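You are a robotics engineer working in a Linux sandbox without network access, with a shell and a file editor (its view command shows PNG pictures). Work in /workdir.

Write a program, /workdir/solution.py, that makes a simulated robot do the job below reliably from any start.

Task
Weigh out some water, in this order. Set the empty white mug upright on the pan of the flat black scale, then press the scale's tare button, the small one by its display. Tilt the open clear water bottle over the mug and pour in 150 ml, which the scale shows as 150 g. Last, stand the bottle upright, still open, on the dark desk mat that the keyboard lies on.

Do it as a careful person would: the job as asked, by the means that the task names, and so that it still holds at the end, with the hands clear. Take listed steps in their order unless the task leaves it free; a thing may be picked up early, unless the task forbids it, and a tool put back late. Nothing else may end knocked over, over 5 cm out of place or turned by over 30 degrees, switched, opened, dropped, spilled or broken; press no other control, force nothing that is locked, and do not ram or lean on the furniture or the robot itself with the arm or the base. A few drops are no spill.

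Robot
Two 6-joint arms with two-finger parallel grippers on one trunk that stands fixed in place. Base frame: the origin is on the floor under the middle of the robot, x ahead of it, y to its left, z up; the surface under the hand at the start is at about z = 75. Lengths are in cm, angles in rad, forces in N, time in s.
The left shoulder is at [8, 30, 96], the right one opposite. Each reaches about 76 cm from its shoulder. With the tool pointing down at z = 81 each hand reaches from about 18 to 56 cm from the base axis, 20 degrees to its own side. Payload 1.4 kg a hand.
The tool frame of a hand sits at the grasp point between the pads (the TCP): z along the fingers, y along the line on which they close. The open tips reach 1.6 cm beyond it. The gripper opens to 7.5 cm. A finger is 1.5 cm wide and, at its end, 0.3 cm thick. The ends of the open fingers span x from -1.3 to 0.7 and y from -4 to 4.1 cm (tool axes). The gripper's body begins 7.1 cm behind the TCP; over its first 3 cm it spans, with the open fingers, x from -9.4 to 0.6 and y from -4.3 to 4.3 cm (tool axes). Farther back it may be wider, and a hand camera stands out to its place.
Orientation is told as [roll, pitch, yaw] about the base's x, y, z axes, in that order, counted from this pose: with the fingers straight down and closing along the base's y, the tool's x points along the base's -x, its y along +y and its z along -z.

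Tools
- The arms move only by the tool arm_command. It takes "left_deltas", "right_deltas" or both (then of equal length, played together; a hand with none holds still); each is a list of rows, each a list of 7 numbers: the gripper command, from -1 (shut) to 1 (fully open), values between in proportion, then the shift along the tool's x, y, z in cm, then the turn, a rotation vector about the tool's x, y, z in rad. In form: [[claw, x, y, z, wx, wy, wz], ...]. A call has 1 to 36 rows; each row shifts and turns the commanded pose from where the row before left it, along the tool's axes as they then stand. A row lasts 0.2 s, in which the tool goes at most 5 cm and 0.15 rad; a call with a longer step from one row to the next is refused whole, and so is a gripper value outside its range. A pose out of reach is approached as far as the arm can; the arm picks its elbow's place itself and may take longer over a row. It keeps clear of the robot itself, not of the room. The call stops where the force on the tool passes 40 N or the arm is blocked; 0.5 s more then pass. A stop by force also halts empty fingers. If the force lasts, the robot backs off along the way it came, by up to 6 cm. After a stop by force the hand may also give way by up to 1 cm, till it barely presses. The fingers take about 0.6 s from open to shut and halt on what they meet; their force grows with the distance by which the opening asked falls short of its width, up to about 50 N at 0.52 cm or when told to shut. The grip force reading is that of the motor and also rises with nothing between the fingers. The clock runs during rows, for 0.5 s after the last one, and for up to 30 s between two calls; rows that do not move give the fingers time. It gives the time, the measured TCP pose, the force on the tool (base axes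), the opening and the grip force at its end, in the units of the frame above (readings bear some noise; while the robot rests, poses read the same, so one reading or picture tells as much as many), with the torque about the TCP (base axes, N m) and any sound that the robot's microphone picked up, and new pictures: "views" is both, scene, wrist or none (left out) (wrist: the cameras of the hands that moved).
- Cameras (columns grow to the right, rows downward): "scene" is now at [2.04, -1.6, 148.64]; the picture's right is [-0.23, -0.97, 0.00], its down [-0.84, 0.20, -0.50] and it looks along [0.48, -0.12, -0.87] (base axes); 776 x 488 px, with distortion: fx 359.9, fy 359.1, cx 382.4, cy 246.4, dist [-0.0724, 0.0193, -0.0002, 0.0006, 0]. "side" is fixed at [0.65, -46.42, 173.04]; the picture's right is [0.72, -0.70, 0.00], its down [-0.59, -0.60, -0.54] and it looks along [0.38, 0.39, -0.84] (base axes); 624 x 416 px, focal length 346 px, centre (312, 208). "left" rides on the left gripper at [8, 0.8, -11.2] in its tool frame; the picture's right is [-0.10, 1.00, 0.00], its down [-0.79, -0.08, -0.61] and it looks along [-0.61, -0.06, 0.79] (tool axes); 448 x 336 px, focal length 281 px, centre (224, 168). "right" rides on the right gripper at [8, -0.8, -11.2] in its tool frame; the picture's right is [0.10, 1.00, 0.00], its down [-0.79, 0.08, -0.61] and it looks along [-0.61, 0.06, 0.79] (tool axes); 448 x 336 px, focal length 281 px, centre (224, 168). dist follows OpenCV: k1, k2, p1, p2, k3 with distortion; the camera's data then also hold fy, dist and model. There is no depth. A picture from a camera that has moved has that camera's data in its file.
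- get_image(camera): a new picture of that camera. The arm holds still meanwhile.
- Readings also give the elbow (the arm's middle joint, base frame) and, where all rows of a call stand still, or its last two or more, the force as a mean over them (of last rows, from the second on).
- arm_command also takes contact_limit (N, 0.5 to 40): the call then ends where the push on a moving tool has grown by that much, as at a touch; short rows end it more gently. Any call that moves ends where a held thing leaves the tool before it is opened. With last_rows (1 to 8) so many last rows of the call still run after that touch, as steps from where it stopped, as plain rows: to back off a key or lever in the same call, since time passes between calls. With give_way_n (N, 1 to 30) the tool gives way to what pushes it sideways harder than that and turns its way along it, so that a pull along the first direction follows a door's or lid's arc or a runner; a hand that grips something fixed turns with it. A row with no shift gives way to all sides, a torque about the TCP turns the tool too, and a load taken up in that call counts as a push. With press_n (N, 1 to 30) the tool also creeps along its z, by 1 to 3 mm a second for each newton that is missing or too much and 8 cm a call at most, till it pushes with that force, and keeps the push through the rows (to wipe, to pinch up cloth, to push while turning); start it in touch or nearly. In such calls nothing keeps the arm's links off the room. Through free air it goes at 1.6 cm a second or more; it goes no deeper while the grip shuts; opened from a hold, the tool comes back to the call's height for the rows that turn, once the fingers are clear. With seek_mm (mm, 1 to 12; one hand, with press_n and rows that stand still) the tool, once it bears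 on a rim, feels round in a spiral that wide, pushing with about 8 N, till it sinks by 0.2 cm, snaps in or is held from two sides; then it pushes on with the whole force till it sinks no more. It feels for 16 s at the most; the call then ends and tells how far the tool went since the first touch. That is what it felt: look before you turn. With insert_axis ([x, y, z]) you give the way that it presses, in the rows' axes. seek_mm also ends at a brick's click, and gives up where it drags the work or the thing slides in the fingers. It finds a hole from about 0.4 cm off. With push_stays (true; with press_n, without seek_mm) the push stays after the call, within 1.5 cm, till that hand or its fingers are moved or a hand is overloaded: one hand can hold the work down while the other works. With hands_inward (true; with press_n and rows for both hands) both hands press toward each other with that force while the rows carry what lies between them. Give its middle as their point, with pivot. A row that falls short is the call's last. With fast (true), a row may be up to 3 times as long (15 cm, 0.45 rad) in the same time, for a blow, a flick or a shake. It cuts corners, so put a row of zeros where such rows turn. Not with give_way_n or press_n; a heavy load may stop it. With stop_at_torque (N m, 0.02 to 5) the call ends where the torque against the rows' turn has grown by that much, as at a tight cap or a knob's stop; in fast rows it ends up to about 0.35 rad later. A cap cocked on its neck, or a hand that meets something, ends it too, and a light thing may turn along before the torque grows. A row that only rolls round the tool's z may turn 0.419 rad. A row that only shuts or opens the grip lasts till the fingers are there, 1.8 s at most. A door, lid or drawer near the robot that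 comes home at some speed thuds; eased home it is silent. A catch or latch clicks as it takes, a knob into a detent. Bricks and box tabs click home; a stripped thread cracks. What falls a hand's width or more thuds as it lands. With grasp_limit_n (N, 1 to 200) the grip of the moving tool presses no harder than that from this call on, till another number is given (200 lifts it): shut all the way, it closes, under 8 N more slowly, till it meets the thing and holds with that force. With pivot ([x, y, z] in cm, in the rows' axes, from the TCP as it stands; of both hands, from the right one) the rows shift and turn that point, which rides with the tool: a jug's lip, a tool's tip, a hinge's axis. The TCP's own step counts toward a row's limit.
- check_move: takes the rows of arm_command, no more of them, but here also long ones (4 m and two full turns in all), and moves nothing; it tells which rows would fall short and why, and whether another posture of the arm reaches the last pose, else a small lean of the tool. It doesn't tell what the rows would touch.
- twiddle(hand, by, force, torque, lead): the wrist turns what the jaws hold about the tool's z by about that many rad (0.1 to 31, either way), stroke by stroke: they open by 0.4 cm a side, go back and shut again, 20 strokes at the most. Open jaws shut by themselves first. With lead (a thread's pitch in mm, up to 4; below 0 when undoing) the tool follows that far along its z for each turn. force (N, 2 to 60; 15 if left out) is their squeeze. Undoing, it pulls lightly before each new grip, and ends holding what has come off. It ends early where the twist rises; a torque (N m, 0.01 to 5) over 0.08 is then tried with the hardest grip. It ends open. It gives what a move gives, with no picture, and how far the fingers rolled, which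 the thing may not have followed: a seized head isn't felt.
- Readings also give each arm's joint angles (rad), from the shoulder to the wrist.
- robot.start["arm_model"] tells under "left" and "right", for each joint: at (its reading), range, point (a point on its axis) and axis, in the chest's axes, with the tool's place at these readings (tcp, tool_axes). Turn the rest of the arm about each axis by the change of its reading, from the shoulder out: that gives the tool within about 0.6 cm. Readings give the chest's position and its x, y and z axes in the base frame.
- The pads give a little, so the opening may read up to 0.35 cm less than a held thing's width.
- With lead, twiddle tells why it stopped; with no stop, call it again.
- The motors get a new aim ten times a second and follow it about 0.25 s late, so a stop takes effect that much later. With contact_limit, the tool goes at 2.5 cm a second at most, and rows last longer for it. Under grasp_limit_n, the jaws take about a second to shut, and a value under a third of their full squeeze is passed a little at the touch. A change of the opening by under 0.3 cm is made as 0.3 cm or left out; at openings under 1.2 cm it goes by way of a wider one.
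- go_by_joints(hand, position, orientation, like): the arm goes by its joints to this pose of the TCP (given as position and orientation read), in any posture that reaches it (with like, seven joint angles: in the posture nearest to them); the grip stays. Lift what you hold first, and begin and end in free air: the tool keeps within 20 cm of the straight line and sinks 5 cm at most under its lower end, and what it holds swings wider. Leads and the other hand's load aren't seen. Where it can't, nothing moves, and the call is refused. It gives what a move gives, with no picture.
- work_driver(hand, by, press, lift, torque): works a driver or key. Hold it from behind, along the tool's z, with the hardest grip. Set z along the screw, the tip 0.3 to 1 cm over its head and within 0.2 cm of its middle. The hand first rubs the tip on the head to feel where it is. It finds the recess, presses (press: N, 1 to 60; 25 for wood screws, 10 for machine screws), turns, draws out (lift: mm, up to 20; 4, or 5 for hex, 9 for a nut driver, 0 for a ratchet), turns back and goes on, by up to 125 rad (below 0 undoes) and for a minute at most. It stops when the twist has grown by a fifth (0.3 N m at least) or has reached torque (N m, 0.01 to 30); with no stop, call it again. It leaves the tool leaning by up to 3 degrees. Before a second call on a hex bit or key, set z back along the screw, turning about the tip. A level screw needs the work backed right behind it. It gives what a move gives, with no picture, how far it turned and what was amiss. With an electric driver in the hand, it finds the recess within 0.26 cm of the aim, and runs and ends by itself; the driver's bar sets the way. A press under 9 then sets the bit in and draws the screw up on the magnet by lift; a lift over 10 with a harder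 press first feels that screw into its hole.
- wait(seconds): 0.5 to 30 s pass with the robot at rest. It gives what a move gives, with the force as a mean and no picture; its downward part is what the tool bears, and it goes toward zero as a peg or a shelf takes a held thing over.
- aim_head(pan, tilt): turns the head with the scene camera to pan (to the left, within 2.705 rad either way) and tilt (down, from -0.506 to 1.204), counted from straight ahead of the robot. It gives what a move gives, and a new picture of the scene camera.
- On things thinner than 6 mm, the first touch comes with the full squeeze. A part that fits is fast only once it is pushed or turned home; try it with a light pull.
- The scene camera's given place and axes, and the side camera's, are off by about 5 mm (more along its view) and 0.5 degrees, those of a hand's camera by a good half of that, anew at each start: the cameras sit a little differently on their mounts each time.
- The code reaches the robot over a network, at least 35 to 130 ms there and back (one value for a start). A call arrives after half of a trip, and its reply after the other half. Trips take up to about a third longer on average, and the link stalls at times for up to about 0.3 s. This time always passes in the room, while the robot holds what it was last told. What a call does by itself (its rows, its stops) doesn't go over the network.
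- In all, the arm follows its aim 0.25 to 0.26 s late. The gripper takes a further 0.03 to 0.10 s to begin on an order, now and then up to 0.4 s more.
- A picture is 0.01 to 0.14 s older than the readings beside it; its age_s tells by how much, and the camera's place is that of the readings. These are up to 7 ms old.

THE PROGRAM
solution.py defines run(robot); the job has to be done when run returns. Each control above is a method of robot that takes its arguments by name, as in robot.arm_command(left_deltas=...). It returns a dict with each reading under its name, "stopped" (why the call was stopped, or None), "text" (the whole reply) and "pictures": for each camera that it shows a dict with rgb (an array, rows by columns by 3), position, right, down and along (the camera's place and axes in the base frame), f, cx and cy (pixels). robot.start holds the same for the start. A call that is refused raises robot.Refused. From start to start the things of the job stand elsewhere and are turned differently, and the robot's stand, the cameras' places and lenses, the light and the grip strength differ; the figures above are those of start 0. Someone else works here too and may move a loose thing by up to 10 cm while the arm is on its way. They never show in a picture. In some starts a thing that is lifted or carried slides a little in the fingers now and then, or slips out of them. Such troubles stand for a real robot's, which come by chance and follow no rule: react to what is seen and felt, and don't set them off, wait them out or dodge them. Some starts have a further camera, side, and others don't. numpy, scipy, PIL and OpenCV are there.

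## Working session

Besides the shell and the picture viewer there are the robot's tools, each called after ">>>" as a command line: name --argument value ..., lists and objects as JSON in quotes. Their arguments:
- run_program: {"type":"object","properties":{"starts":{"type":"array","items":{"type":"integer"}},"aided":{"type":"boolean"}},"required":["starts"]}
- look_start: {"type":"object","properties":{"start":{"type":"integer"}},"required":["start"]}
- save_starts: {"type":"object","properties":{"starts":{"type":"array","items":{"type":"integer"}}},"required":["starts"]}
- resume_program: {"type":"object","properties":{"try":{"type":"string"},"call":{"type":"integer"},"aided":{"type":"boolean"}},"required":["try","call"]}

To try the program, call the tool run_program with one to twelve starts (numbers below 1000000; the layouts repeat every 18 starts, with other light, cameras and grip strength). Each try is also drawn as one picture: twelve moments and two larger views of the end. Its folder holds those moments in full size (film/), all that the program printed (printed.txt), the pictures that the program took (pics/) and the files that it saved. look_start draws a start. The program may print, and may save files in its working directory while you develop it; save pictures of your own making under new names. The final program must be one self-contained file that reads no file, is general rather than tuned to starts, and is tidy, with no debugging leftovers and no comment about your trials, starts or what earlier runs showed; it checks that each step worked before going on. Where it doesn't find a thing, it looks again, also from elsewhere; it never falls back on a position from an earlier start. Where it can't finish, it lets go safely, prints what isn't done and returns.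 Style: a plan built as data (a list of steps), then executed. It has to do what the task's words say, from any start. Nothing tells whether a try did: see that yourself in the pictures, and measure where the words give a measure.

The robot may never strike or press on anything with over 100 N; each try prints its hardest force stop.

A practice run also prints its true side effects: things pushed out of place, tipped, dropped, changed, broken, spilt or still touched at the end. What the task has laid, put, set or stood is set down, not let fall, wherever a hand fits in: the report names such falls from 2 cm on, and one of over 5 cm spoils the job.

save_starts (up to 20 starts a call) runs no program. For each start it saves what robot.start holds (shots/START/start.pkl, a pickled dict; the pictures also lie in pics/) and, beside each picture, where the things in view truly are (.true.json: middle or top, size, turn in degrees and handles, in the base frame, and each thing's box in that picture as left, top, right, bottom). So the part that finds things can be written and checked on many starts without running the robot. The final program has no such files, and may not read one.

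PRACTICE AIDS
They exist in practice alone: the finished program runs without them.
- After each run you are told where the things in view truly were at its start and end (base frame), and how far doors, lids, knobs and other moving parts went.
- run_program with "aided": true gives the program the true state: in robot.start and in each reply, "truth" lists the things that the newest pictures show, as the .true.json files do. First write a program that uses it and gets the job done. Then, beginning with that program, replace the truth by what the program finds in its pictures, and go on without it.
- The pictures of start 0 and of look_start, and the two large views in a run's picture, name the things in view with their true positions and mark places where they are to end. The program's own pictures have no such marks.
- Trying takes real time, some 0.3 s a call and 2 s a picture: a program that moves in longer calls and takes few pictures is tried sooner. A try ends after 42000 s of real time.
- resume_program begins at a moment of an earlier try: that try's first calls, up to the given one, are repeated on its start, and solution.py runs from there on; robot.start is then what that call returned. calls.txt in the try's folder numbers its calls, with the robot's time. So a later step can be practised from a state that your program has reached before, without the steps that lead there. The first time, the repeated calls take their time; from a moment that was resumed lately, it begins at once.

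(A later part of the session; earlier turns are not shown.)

>>> run_program --starts '[244,298,316,334,352,370]' --aided true

```text
start 244: the program ran to its end; ended at 241 s after 194 calls; force stops 0; side effects: none; picture: runs/028_start244/film.png
truly, at the start (base frame, cm): mug middle [52.9, 8.7, 79.7], turned 123.0 degrees; parts scale pan top [39.5, 31.0, 76.8], turned -45.0 degrees; parts scale tare button middle [36.0, 19.7, 76.9], slid to -0.0 (shut 0.0, open 0.2); water bottle middle [17.0, 51.0, 85.6], turned 156.0 degrees; desk mat middle [27.8, 72.4, 75.1], turned -48.0 degrees; parts scale middle [38.2, 29.7, 75.9], turned -45.0 degrees; memory card middle [44.5, 51.3, 75.1], turned -5.0 degrees; memory card middle [47.7, 55.3, 75.1], turned -63.0 degrees; blue backup stick middle [55.7, 53.9, 75.4], turned 65.0 degrees; spare drive middle [52.2, 59.3, 75.1], turned -21.0 degrees; orange rescue stick middle [59.7, 56.5, 75.4], turned 30.0 degrees; lid middle [7.1, 49.5, 75.6], turned -45.0 degrees
truly, at the end (base frame, cm): mug middle [41.0, 32.2, 81.5], turned 55.0 degrees; parts scale pan top [39.5, 31.0, 76.8], turned -45.0 degrees; parts scale tare button middle [36.0, 19.7, 76.9], slid to -0.0 (shut 0.0, open 0.2); water bottle middle [35.5, 62.8, 85.9], turned 161.0 degrees; desk mat middle [27.8, 72.4, 75.1], turned -48.0 degrees; lid middle [7.1, 49.5, 75.6], turned -45.0 degrees
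truly, parts that move: parts scale tare button slides from 0 (shut) to 2 (open) mm: -0 at the start, -0 to 2 on the way, -0 at the end; top pedestal drawer slides from 0 (shut) to 455 (open) mm: 0 at the start, 0 to 0 on the way, 0 at the end; space bar slides from 0 (shut) to 2 (open) mm: -0 at the start, -0 to -0 on the way, -0 at the end; left Ctrl key slides from 0 (shut) to 2 (open) mm: -0 at the start, -0 to -0 on the way, -0 at the end; Alt Gr key slides from 0 (shut) to 2 (open) mm: -0 at the start, -0 to -0 on the way, -0 at the end; C key slides from 0 (shut) to 2 (open) mm: -0 at the start, -0 to -0 on the way, -0 at the end; V key slides from 0 (shut) to 2 (open) mm: -0 at the start, -0 to -0 on the way, -0 at the end; X key slides from 0 (shut) to 2 (open) mm: -0 at the start, -0 to -0 on the way, -0 at the end
Could not pick up the mug: the hand's camera does not see the mug where it should be.
Done; the scale shows 148 g.

start 298: the program ran to its end; ended at 224 s after 187 calls; force stops 0; side effects: none; picture: runs/028_start298/film.png
truly, at the start (base frame, cm): mug middle [52.9, 8.7, 79.7], turned 123.0 degrees; parts scale pan top [39.5, 31.0, 76.8], turned -45.0 degrees; parts scale tare button middle [36.0, 19.7, 76.9], slid to -0.0 (shut 0.0, open 0.2); water bottle middle [17.0, 51.0, 85.6], turned 156.0 degrees; desk mat middle [27.8, 72.4, 75.1], turned -48.0 degrees; parts scale middle [38.2, 29.7, 75.9], turned -45.0 degrees; memory card middle [44.5, 51.3, 75.1], turned -5.0 degrees; memory card middle [47.7, 55.3, 75.1], turned -63.0 degrees; blue backup stick middle [55.7, 53.9, 75.4], turned 65.0 degrees; spare drive middle [52.2, 59.3, 75.1], turned -21.0 degrees; orange rescue stick middle [59.7, 56.5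, 75.4], turned 30.0 degrees; lid middle [7.1, 49.5, 75.6], turned -45.0 degrees
truly, at the end (base frame, cm): mug middle [41.1, 32.8, 81.5], turned 66.0 degrees; parts scale pan top [39.5, 31.0, 76.8], turned -45.0 degrees; parts scale tare button middle [36.0, 19.7, 76.9], slid to -0.0 (shut 0.0, open 0.2); water bottle middle [29.4, 61.4, 85.9], turned -153.0 degrees; desk mat middle [27.8, 72.4, 75.1], turned -48.0 degrees; lid middle [7.1, 49.5, 75.6], turned -45.0 degrees
truly, parts that move: parts scale tare button slides from 0 (shut) to 2 (open) mm: -0 at the start, -0 to 2 on the way, -0 at the end; top pedestal drawer slides from 0 (shut) to 455 (open) mm: 0 at the start, 0 to 0 on the way, 0 at the end; Menu key slides from 0 (shut) to 2 (open) mm: -0 at the start, -0 to -0 on the way, -0 at the end; Alt key slides from 0 (shut) to 2 (open) mm: -0 at the start, -0 to -0 on the way, -0 at the end; FN key slides from 0 (shut) to 2 (open) mm: -0 at the start, -0 to -0 on the way, -0 at the end; left Ctrl key slides from 0 (shut) to 2 (open) mm: -0 at the start, -0 to -0 on the way, -0 at the end; space bar slides from 0 (shut) to 2 (open) mm: -0 at the start, -0 to -0 on the way, -0 at the end; Z key slides from 0 (shut) to 2 (open) mm: -0 at the start, -0 to -0 on the way, -0 at the end
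Done; the scale shows 147 g.

start 316: the program ran to its end; ended at 231 s after 195 calls; force stops 0; side effects: none; picture: runs/028_start316/film.png
truly, at the start (base frame, cm): mug middle [52.9, 8.7, 79.7], turned 123.0 degrees; parts scale pan top [39.5, 31.0, 76.8], turned -45.0 degrees; parts scale tare button middle [36.0, 19.7, 76.9], slid to -0.0 (shut 0.0, open 0.2); water bottle middle [17.0, 51.0, 85.6], turned 156.0 degrees; desk mat middle [27.8, 72.4, 75.1], turned -48.0 degrees; parts scale middle [38.2, 29.7, 75.9], turned -45.0 degrees; memory card middle [44.5, 51.3, 75.1], turned -5.0 degrees; memory card middle [47.7, 55.3, 75.1], turned -63.0 degrees; blue backup stick middle [55.7, 53.9, 75.4], turned 65.0 degrees; spare drive middle [52.2, 59.3, 75.1], turned -21.0 degrees; orange rescue stick middle [59.7, 56.5, 75.4], turned 30.0 degrees; lid middle [7.1, 49.5, 75.6], turned -45.0 degrees
truly, at the end (base frame, cm): mug middle [42.5, 31.8, 81.5], turned 59.0 degrees; parts scale pan top [39.5, 31.0, 76.8], turned -45.0 degrees; parts scale tare button middle [36.0, 19.7, 76.9], slid to -0.0 (shut 0.0, open 0.2); water bottle middle [31.0, 59.7, 85.9], turned 157.0 degrees; desk mat middle [27.8, 72.4, 75.1], turned -48.0 degrees; lid middle [7.1, 49.5, 75.6], turned -45.0 degrees
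truly, parts that move: parts scale tare button slides from 0 (shut) to 2 (open) mm: -0 at the start, -0 to 2 on the way, -0 at the end; top pedestal drawer slides from 0 (shut) to 455 (open) mm: 0 at the start, 0 to 0 on the way, 0 at the end; space bar slides from 0 (shut) to 2 (open) mm: -0 at the start, -0 to -0 on the way, -0 at the end; Alt key slides from 0 (shut) to 2 (open) mm: -0 at the start, -0 to -0 on the way, -0 at the end; Menu key slides from 0 (shut) to 2 (open) mm: -0 at the start, -0 to -0 on the way, -0 at the end; FN key slides from 0 (shut) to 2 (open) mm: -0 at the start, -0 to -0 on the way, -0 at the end; Alt Gr key slides from 0 (shut) to 2 (open) mm: -0 at the start, -0 to -0 on the way, -0 at the end; V key slides from 0 (shut) to 2 (open) mm: -0 at the start, -0 to -0 on the way, -0 at the end
Done; the scale shows 152 g.

start 334: the program ran to its end; ended at 262 s after 211 calls; force stops 0; side effects: none; picture: runs/028_start334/film.png
truly, at the start (base frame, cm): mug middle [52.9, 8.7, 79.7], turned 123.0 degrees; parts scale pan top [39.5, 31.0, 76.8], turned -45.0 degrees; parts scale tare button middle [36.0, 19.7, 76.9], slid to -0.0 (shut 0.0, open 0.2); water bottle middle [17.0, 51.0, 85.6], turned 156.0 degrees; desk mat middle [27.8, 72.4, 75.1], turned -48.0 degrees; parts scale middle [38.2, 29.7, 75.9], turned -45.0 degrees; memory card middle [44.5, 51.3, 75.1], turned -5.0 degrees; memory card middle [47.7, 55.3, 75.1], turned -63.0 degrees; blue backup stick middle [55.7, 53.9, 75.4], turned 65.0 degrees; spare drive middle [52.2, 59.3, 75.1], turned -21.0 degrees; orange rescue stick middle [59.7, 56.5, 75.4], turned 30.0 degrees; lid middle [7.1, 49.5, 75.6], turned -45.0 degrees; white data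 plug at the switch middle [71.5, 59.5, 76.5], turned -45.0 degrees
truly, at the end (base frame, cm): mug middle [41.8, 31.4, 81.5], turned 55.0 degrees; parts scale pan top [39.5, 31.0, 76.8], turned -45.0 degrees; parts scale tare button middle [36.0, 19.7, 76.9], slid to -0.0 (shut 0.0, open 0.2); water bottle middle [30.6, 59.4, 85.9], turned 164.0 degrees; desk mat middle [27.8, 72.4, 75.1], turned -48.0 degrees; lid middle [7.1, 49.5, 75.6], turned -45.0 degrees
truly, parts that move: parts scale tare button slides from 0 (shut) to 2 (open) mm: -0 at the start, -0 to 2 on the way, -0 at the end; top pedestal drawer slides from 0 (shut) to 455 (open) mm: 0 at the start, 0 to 0 on the way, 0 at the end; Alt key slides from 0 (shut) to 2 (open) mm: -0 at the start, -0 to -0 on the way, -0 at the end; space bar slides from 0 (shut) to 2 (open) mm: -0 at the start, -0 to -0 on the way, -0 at the end; Menu key slides from 0 (shut) to 2 (open) mm: -0 at the start, -0 to -0 on the way, -0 at the end; FN key slides from 0 (shut) to 2 (open) mm: -0 at the start, -0 to -0 on the way, -0 at the end; left Ctrl key slides from 0 (shut) to 2 (open) mm: -0 at the start, -0 to -0 on the way, -0 at the end; Alt Gr key slides from 0 (shut) to 2 (open) mm: -0 at the start, -0 to -0 on the way, -0 at the end
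Could not press the tare button: the display does not go to zero.
Done; the scale shows 149 g.

start 352: the program ran to its end; ended at 223 s after 180 calls; force stops 0; side effects: none; picture: runs/028_start352/film.png
truly, at the start (base frame, cm): mug middle [52.9, 8.7, 79.7], turned 123.0 degrees; parts scale pan top [39.5, 31.0, 76.8], turned -45.0 degrees; parts scale tare button middle [36.0, 19.7, 76.9], slid to -0.0 (shut 0.0, open 0.2); water bottle middle [17.0, 51.0, 85.6], turned 156.0 degrees; desk mat middle [27.8, 72.4, 75.1], turned -48.0 degrees; parts scale middle [38.2, 29.7, 75.9], turned -45.0 degrees; memory card middle [44.5, 51.3, 75.1], turned -5.0 degrees; memory card middle [47.7, 55.3, 75.1], turned -63.0 degrees; blue backup stick middle [55.7, 53.9, 75.4], turned 65.0 degrees; spare drive middle [52.2, 59.3, 75.1], turned -21.0 degrees; orange rescue stick middle [59.7, 56.5, 75.4], turned 30.0 degrees; lid middle [7.1, 49.5, 75.6], turned -45.0 degrees
truly, at the end (base frame, cm): mug middle [40.7, 31.6, 81.5], turned 77.0 degrees; parts scale pan top [39.5, 31.0, 76.8], turned -45.0 degrees; parts scale tare button middle [36.0, 19.7, 76.9], slid to -0.0 (shut 0.0, open 0.2); water bottle middle [30.5, 59.6, 85.9], turned 149.0 degrees; desk mat middle [27.8, 72.4, 75.1], turned -48.0 degrees; lid middle [7.1, 49.5, 75.6], turned -45.0 degrees
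truly, parts that move: parts scale tare button slides from 0 (shut) to 2 (open) mm: -0 at the start, -0 to 2 on the way, -0 at the end; top pedestal drawer slides from 0 (shut) to 455 (open) mm: 0 at the start, 0 to 0 on the way, 0 at the end; Alt key slides from 0 (shut) to 2 (open) mm: -0 at the start, -0 to -0 on the way, -0 at the end; space bar slides from 0 (shut) to 2 (open) mm: -0 at the start, -0 to -0 on the way, -0 at the end; Menu key slides from 0 (shut) to 2 (open) mm: -0 at the start, -0 to -0 on the way, -0 at the end; FN key slides from 0 (shut) to 2 (open) mm: -0 at the start, -0 to -0 on the way, -0 at the end; left Ctrl key slides from 0 (shut) to 2 (open) mm: -0 at the start, -0 to -0 on the way, -0 at the end; Alt Gr key slides from 0 (shut) to 2 (open) mm: -0 at the start, -0 to -0 on the way, -0 at the end
Done; the scale shows 149 g.

start 370: the program ran to its end; ended at 260 s after 198 calls; force stops 0; side effects: none; picture: runs/028_start370/film.png
truly, at the start (base frame, cm): mug middle [52.9, 8.7, 79.7], turned 123.0 degrees; parts scale pan top [39.5, 31.0, 76.8], turned -45.0 degrees; parts scale tare button middle [36.0, 19.7, 76.9], slid to -0.0 (shut 0.0, open 0.2); water bottle middle [17.0, 51.0, 85.6], turned 156.0 degrees; desk mat middle [27.8, 72.4, 75.1], turned -48.0 degrees; parts scale middle [38.2, 29.7, 75.9], turned -45.0 degrees; memory card middle [44.5, 51.3, 75.1], turned -5.0 degrees; memory card middle [47.7, 55.3, 75.1], turned -63.0 degrees; blue backup stick middle [55.7, 53.9, 75.4], turned 65.0 degrees; spare drive middle [52.2, 59.3, 75.1], turned -21.0 degrees; orange rescue stick middle [59.7, 56.5, 75.4], turned 30.0 degrees; brass spacer middle [56.9, 62.9, 75.3], turned 60.0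 degrees; lid middle [7.1, 49.5, 75.6], turned -45.0 degrees; brass spacer middle [56.6, 65.3, 75.3], turned -25.0 degrees; brass spacer middle [59.9, 63.9, 75.3], turned 17.0 degrees
truly, at the end (base frame, cm): mug middle [40.8, 32.5, 81.5], turned 63.0 degrees; parts scale tare button middle [36.0, 19.7, 76.9], slid to -0.0 (shut 0.0, open 0.2); water bottle middle [29.8, 60.6, 85.9], turned -152.0 degrees; desk mat middle [27.8, 72.4, 75.1], turned -48.0 degrees; lid middle [7.1, 49.5, 75.6], turned -45.0 degrees
truly, parts that move: parts scale tare button slides from 0 (shut) to 2 (open) mm: -0 at the start, -0 to 2 on the way, -0 at the end; top pedestal drawer slides from 0 (shut) to 455 (open) mm: 0 at the start, 0 to 0 on the way, 0 at the end; space bar slides from 0 (shut) to 2 (open) mm: -0 at the start, -0 to -0 on the way, -0 at the end; Alt key slides from 0 (shut) to 2 (open) mm: -0 at the start, -0 to -0 on the way, -0 at the end; Menu key slides from 0 (shut) to 2 (open) mm: -0 at the start, -0 to -0 on the way, -0 at the end; FN key slides from 0 (shut) to 2 (open) mm: -0 at the start, -0 to -0 on the way, -0 at the end; Alt Gr key slides from 0 (shut) to 2 (open) mm: -0 at the start, -0 to -0 on the way, -0 at the end; V key slides from 0 (shut) to 2 (open) mm: -0 at the start, -0 to -0 on the way, -0 at the end
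Could not pick up the mug: the left hand did not get where it should.
Done; the scale shows 153 g.
```

```bash
cd /workdir/dev; python3 t54.py 028; cd ../runs; echo; grep -n -E "TROUBLE|READ|press_tare|locate panel" 028_start334/log.txt | head -70 | cut -c1-190; echo; grep -n -B14 "TROUBLE" 028_start370/log.txt | cut -c1-220
```

```text
028_start244   flip dip 27 F 13.8 w 5.8 z 9.2 twist 67 | before   6 at62  -0 max(86)  -0 end   3
028_start298   flip dip 29 F 14.2 w 5.9 z 9.9 twist 69 | before   5 at62  -0 max(86)   0 end   3
028_start316   flip dip 27 F 12.0 w 5.8 z 9.5 twist 68 | before   5 at62   0 max(87)   0 end   0
028_start334   flip dip 27 F 15.2 w 5.7 z 9.5 twist 67 | before   6 at62  -0 max(86)  -0 end   0
028_start352   flip dip 29 F 15.2 w 5.8 z 10.3 twist 68 | before   6 at62  -1 max(87)  -1 end   3
028_start370   flip dip 27 F 13.6 w 5.8 z 10.1 twist 68 | before   6 at62   1 max(86)   1 end   2

42:#36 t58.0 tare/press_tare/travel l n23 [35.93 17.77 84.34] F [0.6 1.8 1.6] w 0.0 42.4 
43:#37 t58.9 tare/press_tare/travel/settle l n2 [35.33 17.77 83.26] F [0.3 0.6 2.5] w 0.0 42.0 
44:#38    locate panel_outline q 0.42 at [38.73 31.46 76.  ] d [-0.99  1.62 -0.8 ] rot [-1.3  1.6  5.5]
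45:#38    READ None exp 0 true tilt 0
46:#39 t65.9 tare/press_tare/travel l n28 [35.98 19.17 83.4 ] F [-4.1  2.6 -0.7] w 0.0 42.3 
47:#40    locate panel_outline q 0.97 at [37.07 31.76 76.1 ] d [-2.65  1.91 -0.7 ] rot [0.6 0.1 7.5]
48:#40    READ 300 exp 0 true tilt 0
49:#41    locate panel_outline q 0.97 at [37.07 31.75 76.06] d [-2.65  1.91 -0.74] rot [0.6 0.2 7.5]
50:#42 t68.2 tare/press_tare/close_in/line l n5 [35.37 20.41 82.75] F [ 3.6 -2.4 -0.8] w 0.0 42.8 
51:#43 t69.0 tare/press_tare/close_in/line/settle l n1 [35.09 20.57 82.9 ] F [ 3.8 -2.3 -0.1] w 0.0 42.4 
52:#44    locate panel_outline q 0.72 at [37.21 31.81 76.24] d [0.14 0.06 0.18] rot [ 0.2 -0.2  0.6]
53:#45 t70.5 tare/press_tare/close_in/line l n4 [35.55 20.39 80.67] F [1.  1.4 2.7] w 0.0 42.7 
54:#46 t71.2 tare/press_tare/close_in/line/settle l n1 [35.26 20.63 79.95] F [0.6 0.3 2.2] w 0.0 42.3 
55:#47    locate panel_outline q 0.72 at [37.38 31.72 76.2 ] d [ 0.17 -0.09 -0.04] rot [ 0.7  0.  -0.5]
56:#48 t72.4 tare/press_tare/line l n2 [35.03 20.78 79.16] F [-2.   0.5  1.1] w 0.0 43.0 
57:#49 t73.1 tare/press_tare/line/settle l n1 [35.31 20.61 79.19] F [-2.3  1.2  0.6] w 0.0 42.3 
58:#50 t75.1 tare/press_tare l n6 [35.59 20.53 78.08] F [-6.6  1.3 15.8] w 0.0 42.6 
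61:#51 t76.9 tare/press_tare/line l n6 [35.28 20.6  80.76] F [-1.6 -0.5 -1.6] w 0.0 42.2 
62:#52 t78.2 tare/press_tare/line/settle l n4 [35.44 20.52 82.96] F [ 0.6 -1.1 -1.4] w 0.0 42.8 
63:#54    locate panel_outline q 0.72 at [37.22 31.68 76.23] d [-0.16 -0.04 -0.57] rot [ 0.5 -0.2  0.3]
64:#54    READ None exp 0 true tilt 0
65:#55 t82.8 tare/press_tare/travel l n9 [35.04 20.31 84.13] F [-1.4 -0.4  0.1] w 0.0 42.2 
66:#56    locate panel_outline q 0.98 at [37.44 31.42 76.23] d [ 0.06 -0.3  -0.57] rot [-1.3 -0.7  0.4]
67:#56    READ None exp 0 true tilt 0
68:#57 t86.2 tare/press_tare/travel l n11 [34.73 20.16 83.72] F [-2.8  0.2  0.8] w 0.0 42.2 
69:#58    locate panel_outline q 0.98 at [38.47 31.31 75.58] d [ 1.09 -0.42 -1.22] rot [-1.4  1.5 -0.8]
70:#58    READ 0 exp 0 true tilt 0
71:#59    locate panel_outline q 0.98 at [38.47 31.31 75.61] d [ 1.09 -0.41 -1.19] rot [-1.2  1.4 -0.8]
72:#60 t87.9 tare/press_tare/close_in/line l n2 [35.88 20.25 82.86] F [-1.  0.  0.] w 0.0 42.2 
73:#61    locate panel_outline q 0.98 at [38.5  31.15 75.64] d [ 0.03 -0.17  0.03] rot [-1.5  1.1  0.2]
74:#62 t89.6 tare/press_tare/close_in/line l n5 [36.33 19.76 80.17] F [0.  0.1 1.5] w 0.0 42.4 
75:#63 t90.4 tare/press_tare/close_in/line/settle l n1 [35.96 19.83 79.88] F [1.3 1.3 2.7] w 0.0 42.5 
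76:#64    locate panel_outline q 0.98 at [38.53 31.05 75.61] d [ 0.03 -0.1  -0.03] rot [-2.   1.3 -0.5]
77:#65 t91.5 tare/press_tare/line l n2 [35.55 19.71 79.22] F [-0.8  0.1  1.4] w 0.0 42.1 
78:#66 t93.9 tare/press_tare l n8 [35.47 19.76 78.62] F [0.9 0.4 1.8] w 0.0 42.5 stopped in row 8 (left hand): the force on the tool changed by as much as was asked; the commanded pose now l
81:#67 t95.5 tare/press_tare/line l n5 [35.31 19.76 82.06] F [-0.6  1.  -2.8] w 0.0 42.3 
82:#69    locate panel_outline q 0.97 at [38.43 31.05 75.73] d [-0.1   0.   -1.07] rot [-1.5  1.4  0.2]
83:#69    READ None exp 0 true tilt 0
84:TROUBLE <run_path>.Trouble: the display does not go to zero
96:#75 t119.1 tare/press_tare/travel r n35 [35.85 17.55 83.92] F [-1.3 -3.8  0.6] w 0.0 42.6 
97:#76 t120.0 tare/press_tare/travel/settle r n2 [35.46 18.04 83.61] F [2.3 3.  1.2] w 0.0 42.2 
98:#77    locate panel_outline q 0.54 at [39.49 29.95 76.96] d [-0.24  0.12  0.16] rot [ 1.1  1.  -0.8]
99:#77    READ None exp 0 true tilt 0
100:#78 t123.2 tare/press_tare/travel r n10 [36.11 17.72 82.87] F [1.6 3.3 1.8] w 0.0 42.3 
101:#79    locate panel_outline q 0.98 at [39.44 30.38 76.85] d [-0.28  0.55  0.05] rot [3.5 2.4 1.3]
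102:#79    READ 0 exp 0 true tilt 0
103:#80    locate panel_outline q 0.99 at [39.44 30.44 76.84] d [-0.29  0.61  0.04] rot [3.6 2.2 1.4]
104:#81 t125.2 tare/press_tare/close_in/line r n4 [36.45 18.08 80.8 ] F [-1.3  0.1  1.2] w 0.0 42.5 
105:#82 t126.1 tare/press_tare/close_in/line/settle r n1 [36.51 18.06 80.37] F [-6.9 -7.   1.5] w 0.0 42.5 
106:#83    locate panel_outline q 0.92 at [39.66 30.37 77.01] d [ 0.21 -0.07  0.17] rot [ 3.7  2.  -0.1]
107:#84 t127.0 tare/press_tare/line r n1 [36.53 18.1  79.96] F [-6.6 -7.9  1.5] w 0.0 42.5 
108:#85 t129.1 tare/press_tare r n7 [36.43 18.21 78.76] F [3.2 3.  8.7] w 0.0 42.6 
111:#86 t130.9 tare/press_tare/line r n6 [36.64 17.91 80.95] F [-5.3 -4.6 -1.5] w 0.0 42.1 
112:#87 t132.3 tare/press_tare/line/settle r n4 [36.73 17.65 82.59] F [-4.  -3.7 -0.7] w 0.0 42.4 
113:#89    locate panel_outline q 0.99 at [39.46 30.61 77.05] d [-0.19  0.24  0.25] rot [4.  2.2 0.1]
114:#89    READ 0 exp 0 true tilt 0
117:#93    locate panel_outline q 0.97 at [39.64 30.69 75.76] d [-0.01  0.32 -1.04] rot [-0.   1.7  0.2]
119:#93    READ 0 exp 0 true tilt 0
120:#95    READ 0 exp 0 true tilt 0
121:#97    READ 0 exp 0 true tilt 0
140:#116    locate panel_outline q 0.98 at [39.66 30.66 75.74] d [ 0.01  0.29 -1.06] rot [0.  1.6 0. ]
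142:#116    READ 0 exp 0 true tilt 6
149:#123    locate panel_outline q 0.98 at [39.27 30.01 75.95] d [-0.39 -0.36 -0.85] rot [ 0.9  1.7 -0.1]
151:#123    READ 0 exp 0 true tilt 68
156:#129    READ 0 exp 0 true tilt 67
157:#131    READ 0 exp 0 true tilt 67
158:#132    READ 0 exp 0 true tilt 67
163:#135    READ 0 exp 0 true tilt 70
168:#138    READ 0 exp 0 true tilt 71
173:#141    READ 0 exp 0 true tilt 74

16-#11    locate mug_outline q 0.89 at [49.31 14.18 75.77] d [-1.57  2.15  0.77] rot [-1.2  1.1 -0.2]
17-#12 t27.4 pick_mug/close_in/line l n4 [47.19 11.73 91.38] F [ 4.8 -3.8  0.6] w 4.22 0.0 
18-#13 t28.2 pick_mug/close_in/line/settle l n1 [46.92 11.84 91.19] F [ 8.9 -5.3  1.8] w 4.22 0.1 
19-#14    locate mug_outline q 0.83 at [49.39 14.21 75.84] d [0.07 0.02 0.08] rot [-2.1  1.   0.1]
20-#15 t30.1 pick_mug/close_in/line l n5 [47.15 11.89 88.63] F [ 0.5 -1.2  2.1] w 4.22 0.0 
21-#16 t31.1 pick_mug/close_in/line/settle l n2 [46.96 11.87 87.72] F [-2.1  0.1  0.6] w 4.22 0.0 
22-#17    locate mug_outline q 0.79 at [49.68 14.1  75.59] d [ 0.29 -0.11 -0.26] rot [-3.5  0.9  0.4]
23-#18 t33.2 pick_mug/line l n6 [47.44 11.83 84.37] F [0.2 1.  2.7] w 4.22 0.1 
24-#19 t34.0 pick_mug/line/settle l n1 [47.23 11.96 84.  ] F [-1.7  0.3  1.8] w 4.22 0.0 
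25-#20 t35.2 pick_mug/take/grip l n2 [47.26 12.04 83.91] F [-1.6  1.4  1.3] w 0.57 54.8 
26-#21    SLIDE mug q 0.57 [0. 0. 0.] [-0.  0. -0.] seat [-0.33  3.63 -0.76]
27-#22 t37.5 pick_mug/take/line l n7 [46.12 12.25 85.92] F [-0.1 -1.  -5.2] w 0.57 55.3 
28-#23 t39.0 pick_mug/take/line/settle l n4 [47.5  11.78 89.36] F [-0.7  0.8 -2. ] w 0.0 42.3 stopped in row 4 (left hand): the held thing left the tool; the commanded pose is now the measured one
29-      STOP q [ 0.38  0.55  0.    1.48  0.73  1.46 -0.1 ] rows 4 [[-0.295, 0.017, -0.326, -0.003, -0.011, 0.002], [-0.597, 0.036, -0.647, -0.005, -0.021, 0.003]] truth [('parts scale tare button', None, [36.0, 19.7, 76
30:TROUBLE <run_path>.Trouble: the left hand did not get where it should
```

```bash
cd /workdir/dev; cat t53.py; python3 t53.py 028_start334 38 40 54 56 58 69 77 79; cat src/f_read.py; sed -n 30,45p ../runs/028_start370/log.txt | cut -c1-200
```

```text
from lib import *
run=sys.argv[1]; T=[]
for n in map(int,sys.argv[2:]):
    d=shot(run,n); c=list(d['pictures'])[0]; c=os.path.basename(glob.glob(f'/workdir/runs/{run}/shot_{n:03d}_*')[0])[9:-4]
    im=(255*(d['pictures'][c]['rgb']/255.)**.75).astype(np.uint8); t=tp(d,'water bottle')
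    cv2.putText(im,f"{n} {c} {t and t['tilt']}",(4,16),0,.6,(255,255,0),2); T.append(im); print(n,t and (t['centre'],t['tilt']),d['left_position'],d['left_orientation'])
tile(T,4)
38 ([17.0, 51.0, 85.6], 0) [35.33, 17.77, 83.26] [-0.005, -0.527, 0.874]
40 ([17.0, 51.0, 85.6], 0) [35.98, 19.17, 83.4] [-0.01, -0.05, -2.088]
54 ([17.0, 51.0, 85.6], 0) [35.45, 20.51, 82.97] [-0.01, -0.071, -1.963]
56 ([17.0, 51.0, 85.6], 0) [35.04, 20.31, 84.13] [0.005, -0.084, -1.229]
58 ([17.0, 51.0, 85.6], 0) [34.73, 20.16, 83.72] [0.0, -0.07, -0.18]
69 ([17.0, 51.0, 85.6], 0) [35.32, 19.76, 82.06] [-0.039, -0.077, -0.19]
77 ([17.0, 51.0, 85.6], 0) [19.85, 47.8, 117.33] [-0.023, -0.797, 0.918]
79 ([17.0, 51.0, 85.6], 0) [19.84, 47.81, 117.33] [-0.023, -0.798, 0.92]


# ---------------------------------------------------------------- reading the display

# The pen strokes of each sign, as x, y, x, y, ... in hundredths of the font's size.
GLYPHS = {
    "0": [(28, 66, 13, 57, 8, 34, 13, 12, 28, 3, 43, 12, 47, 34, 43, 57, 28, 66)],
    "1": [(30, 66, 30, 4), (28, 65, 12, 54), (11, 4, 47, 4)],
    "2": [(10, 53, 16, 63, 28, 66, 41, 62, 45, 50, 38, 37, 18, 19, 9, 5), (9, 4, 47, 4)],
    "3": [(10, 54, 16, 63, 28, 66, 40, 62, 44, 51, 37, 39, 24, 36),
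          (24, 36, 40, 32, 47, 19, 41, 7, 28, 3, 14, 7, 9, 15)],
    "4": [(39, 3, 39, 65), (38, 65, 6, 20), (6, 19, 50, 19)],
    "5": [(45, 65, 15, 65), (15, 65, 12, 36), (13, 37, 28, 42, 42, 36, 47, 23, 41, 8, 27, 3, 14, 7, 9, 14)],
    "6": [(45, 58, 40, 64, 30, 66, 16, 59, 10, 35, 14, 11, 29, 3, 42, 9, 47, 22, 42, 36, 30, 41, 17, 36, 11, 27)],
    "7": [(8, 65, 47, 65), (47, 63, 33, 39, 25, 19, 22, 3)],
    "8": [(28, 36, 15, 41, 11, 52, 16, 63, 28, 66, 40, 63, 45, 52, 41, 41, 28, 36),
          (28, 36, 13, 31, 9, 19, 14, 7, 28, 3, 42, 7, 47, 19, 43, 31, 28, 36)],
    "9": [(11, 11, 16, 5, 26, 3, 40, 10, 46, 34, 42, 58, 27, 66, 14, 60, 9, 47, 14, 33, 26, 28, 39, 33, 45, 42)],
    "g": [(44, 34, 38, 45, 26, 48, 13, 42, 9, 25, 13, 7, 25, 1, 38, 5, 44, 16), (45, 48, 45, 0),
          (45, 0, 40, -15, 27, -19, 16, -16, 11, -11)],
    "-": [(8, 26, 26, 26)],
    " ": [],
}
ADVANCE = {" ": 29.7, "-": 33.3}
DOTS, FIELD = 12, (68, 26)                  # the straightened display: dots to a cm, columns and rows
NUMBERS = np.arange(-30, 560)


@cache
def stroke_points(sign):
    strokes = [np.reshape(stroke, (-1, 2)) for stroke in GLYPHS[sign]]
    return [CubicSpline(np.arange(len(s)), s)(np.linspace(0, len(s) - 1, 6 * len(s))) for s in strokes]


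@cache
def typeset():
    """Each of NUMBERS as the display would show it."""
    fine, pages = 6, []
    middle = np.array(FIELD) * fine / 2 - 0.5
    for number in NUMBERS:
        text = f"{number} g"
        lefts = np.cumsum([0] + [ADVANCE.get(sign, 55.6) for sign in text])
        size = min(2.21, 513 / lefts[-1]) / 100 * DOTS * fine
        page = np.zeros((FIELD[1] * fine, FIELD[0] * fine), np.uint8)
        for sign, left in zip(text, lefts):
            for points in stroke_points(sign):
                dots = middle + (points + (left - 1 - lefts[-1] / 2, -23.5)) * (size, -0.93 * size)
                cv2.polylines(page, [np.int32(16 * dots)], False, 255, round(8.5 * size), cv2.LINE_AA, 4)
        pages.append(cv2.resize(page, FIELD, interpolation=cv2.INTER_AREA))
    return np.array(pages, np.float32)


def standardised(pages):
    """Pages without their shading, as rows of length 1."""
    pages = pages - ndimage.gaussian_filter(pages, (0, 9, 4))
    return unit(pages.reshape(len(pages), -1) + 1e-9).astype(np.float32)


class Reader:
    """Reads the display in the pictures of a camera that stays where it is."""

    def __init__(self, view, scale):
        self.scale = scale
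        corner = view.project(self.dots()[13:15, 34:36])
        to_dots = np.linalg.inv(np.column_stack([corner[0, 1] - corner[0, 0], corner[1, 0] - corner[0, 0]]))
        offsets = np.stack(np.meshgrid(np.arange(-6, 7), np.arange(-6, 7)), -1)
        self.patterns = []
        for blur in (0.75, 1.25):
            kernel = np.exp(-0.5 * np.square(offsets @ np.linalg.inv(to_dots * blur).T).sum(-1))
            self.patterns.append(standardised(np.array([cv2.filter2D(page, -1, kernel) for page in typeset()])))

    def dots(self, margin=0):
        across, down = np.meshgrid(*((np.arange(-margin, n + margin) - (n - 1) / 2) / DOTS for n in FIELD))
        return apply(self.scale, DISPLAY - np.stack([down, across, 0 * down], -1))

    def read(self, view, expected):
        """The number shown, or None if it is not legible; a near tie goes to the one nearer `expected`."""
        grey = sample(view.rgb.mean(2, dtype=np.float32), view.project(self.dots(2)), cv2.INTER_CUBIC)
        paper = cv2.GaussianBlur(cv2.morphologyEx(grey, cv2.MORPH_CLOSE, np.ones((9, 9))), (0, 0), 1.5)
        ink = np.maximum(1 - grey / (paper + 1), 0)
        ink /= ndimage.gaussian_filter1d(ndimage.maximum_filter1d(ink[4:-4].max(0), 15), 4) + 0.12
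        pages = [cv2.getRectSubPix(ink, FIELD, ((ink.shape[1] - 1) / 2 + x, (ink.shape[0] - 1) / 2 + y))
                 for x in np.arange(-1.5, 1.6, 0.75) for y in np.arange(-1.5, 1.6, 0.75)]
        pages = standardised(np.array(pages))
        match = np.max([(patterns @ pages.T).max(1) for patterns in self.patterns], 0)
        best = np.argmax(match - np.minimum(0.0003 * abs(NUMBERS - expected), 0.03))
        return int(NUMBERS[best]) if match[best] > 0.78 else None
TROUBLE <run_path>.Trouble: the left hand did not get where it should
#24 t40.2 let_go/release/grip l n2 [47.42 11.8  89.33] F [-1.1  0.6 -1. ] w 4.18 0.1 
#25 t42.6 let_go/release/line l n9 [47.29 11.93 95.49] F [ 3.2 -1.2 -1.7] w 4.18 0.1 
#26 t44.2 survey/viewpoints/park/rise l n5 [ 47.22  11.94 101.59] F [-6.3  1.7 -3. ] w 4.18 0.1 
#27 t45.2 survey/viewpoints/park/rise/settle l n2 [ 47.3   11.89 101.02] F [-2.3  0.6  1.3] w 4.18 0.0 
#28 t49.9 survey/viewpoints/park/raise_to/travel l n20 [ 20.67  47.76 117.29] F [ 0.7 -0.6  1.8] w 7.49 0.1 
#29 t50.7 survey/viewpoints/park/raise_to/travel r n1 [ 20.04 -47.72 117.25] F [-0.6 -0.8  2.5] w 7.49 0.0 
    find_flat display_score 2 [31.59 23.26 76.8 ] 1.83
    find_flat mat_score 2 [27.42 72.03 75.3 ] 1.25
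    find_flat keyboard_score 2 [25.03 78.57 76.5 ] 0.74
    find_flat mat_score 2 [27.67 72.02 75.3 ] 1.24
    find_standing bottle_score 2 [17.8 50.6 75. ] 1.0
    find_standing mug_score 2 [45.8   9.65 75.  ] 1.17
FOUND missing [] scale (array([39.62, 30.58, 76.8 ]), 44) mug Mug(foot=array([45.8 ,  9.65, 75.  ]), handle=np.float64(2.303834612632515)) bottle [17.8 50.6 75. ]
#32 t61.9 pick_mug/travel l n24 [46.45  6.07 90.63] F [-6.7  5.1 -2.5] w 4.18 0.0 
#33    locate mug_outline q 0.87 at [45.77  9.56 75.83] d [-0.03 -0.09  0.83] rot [-0.1 -0.1 -0.1]
```

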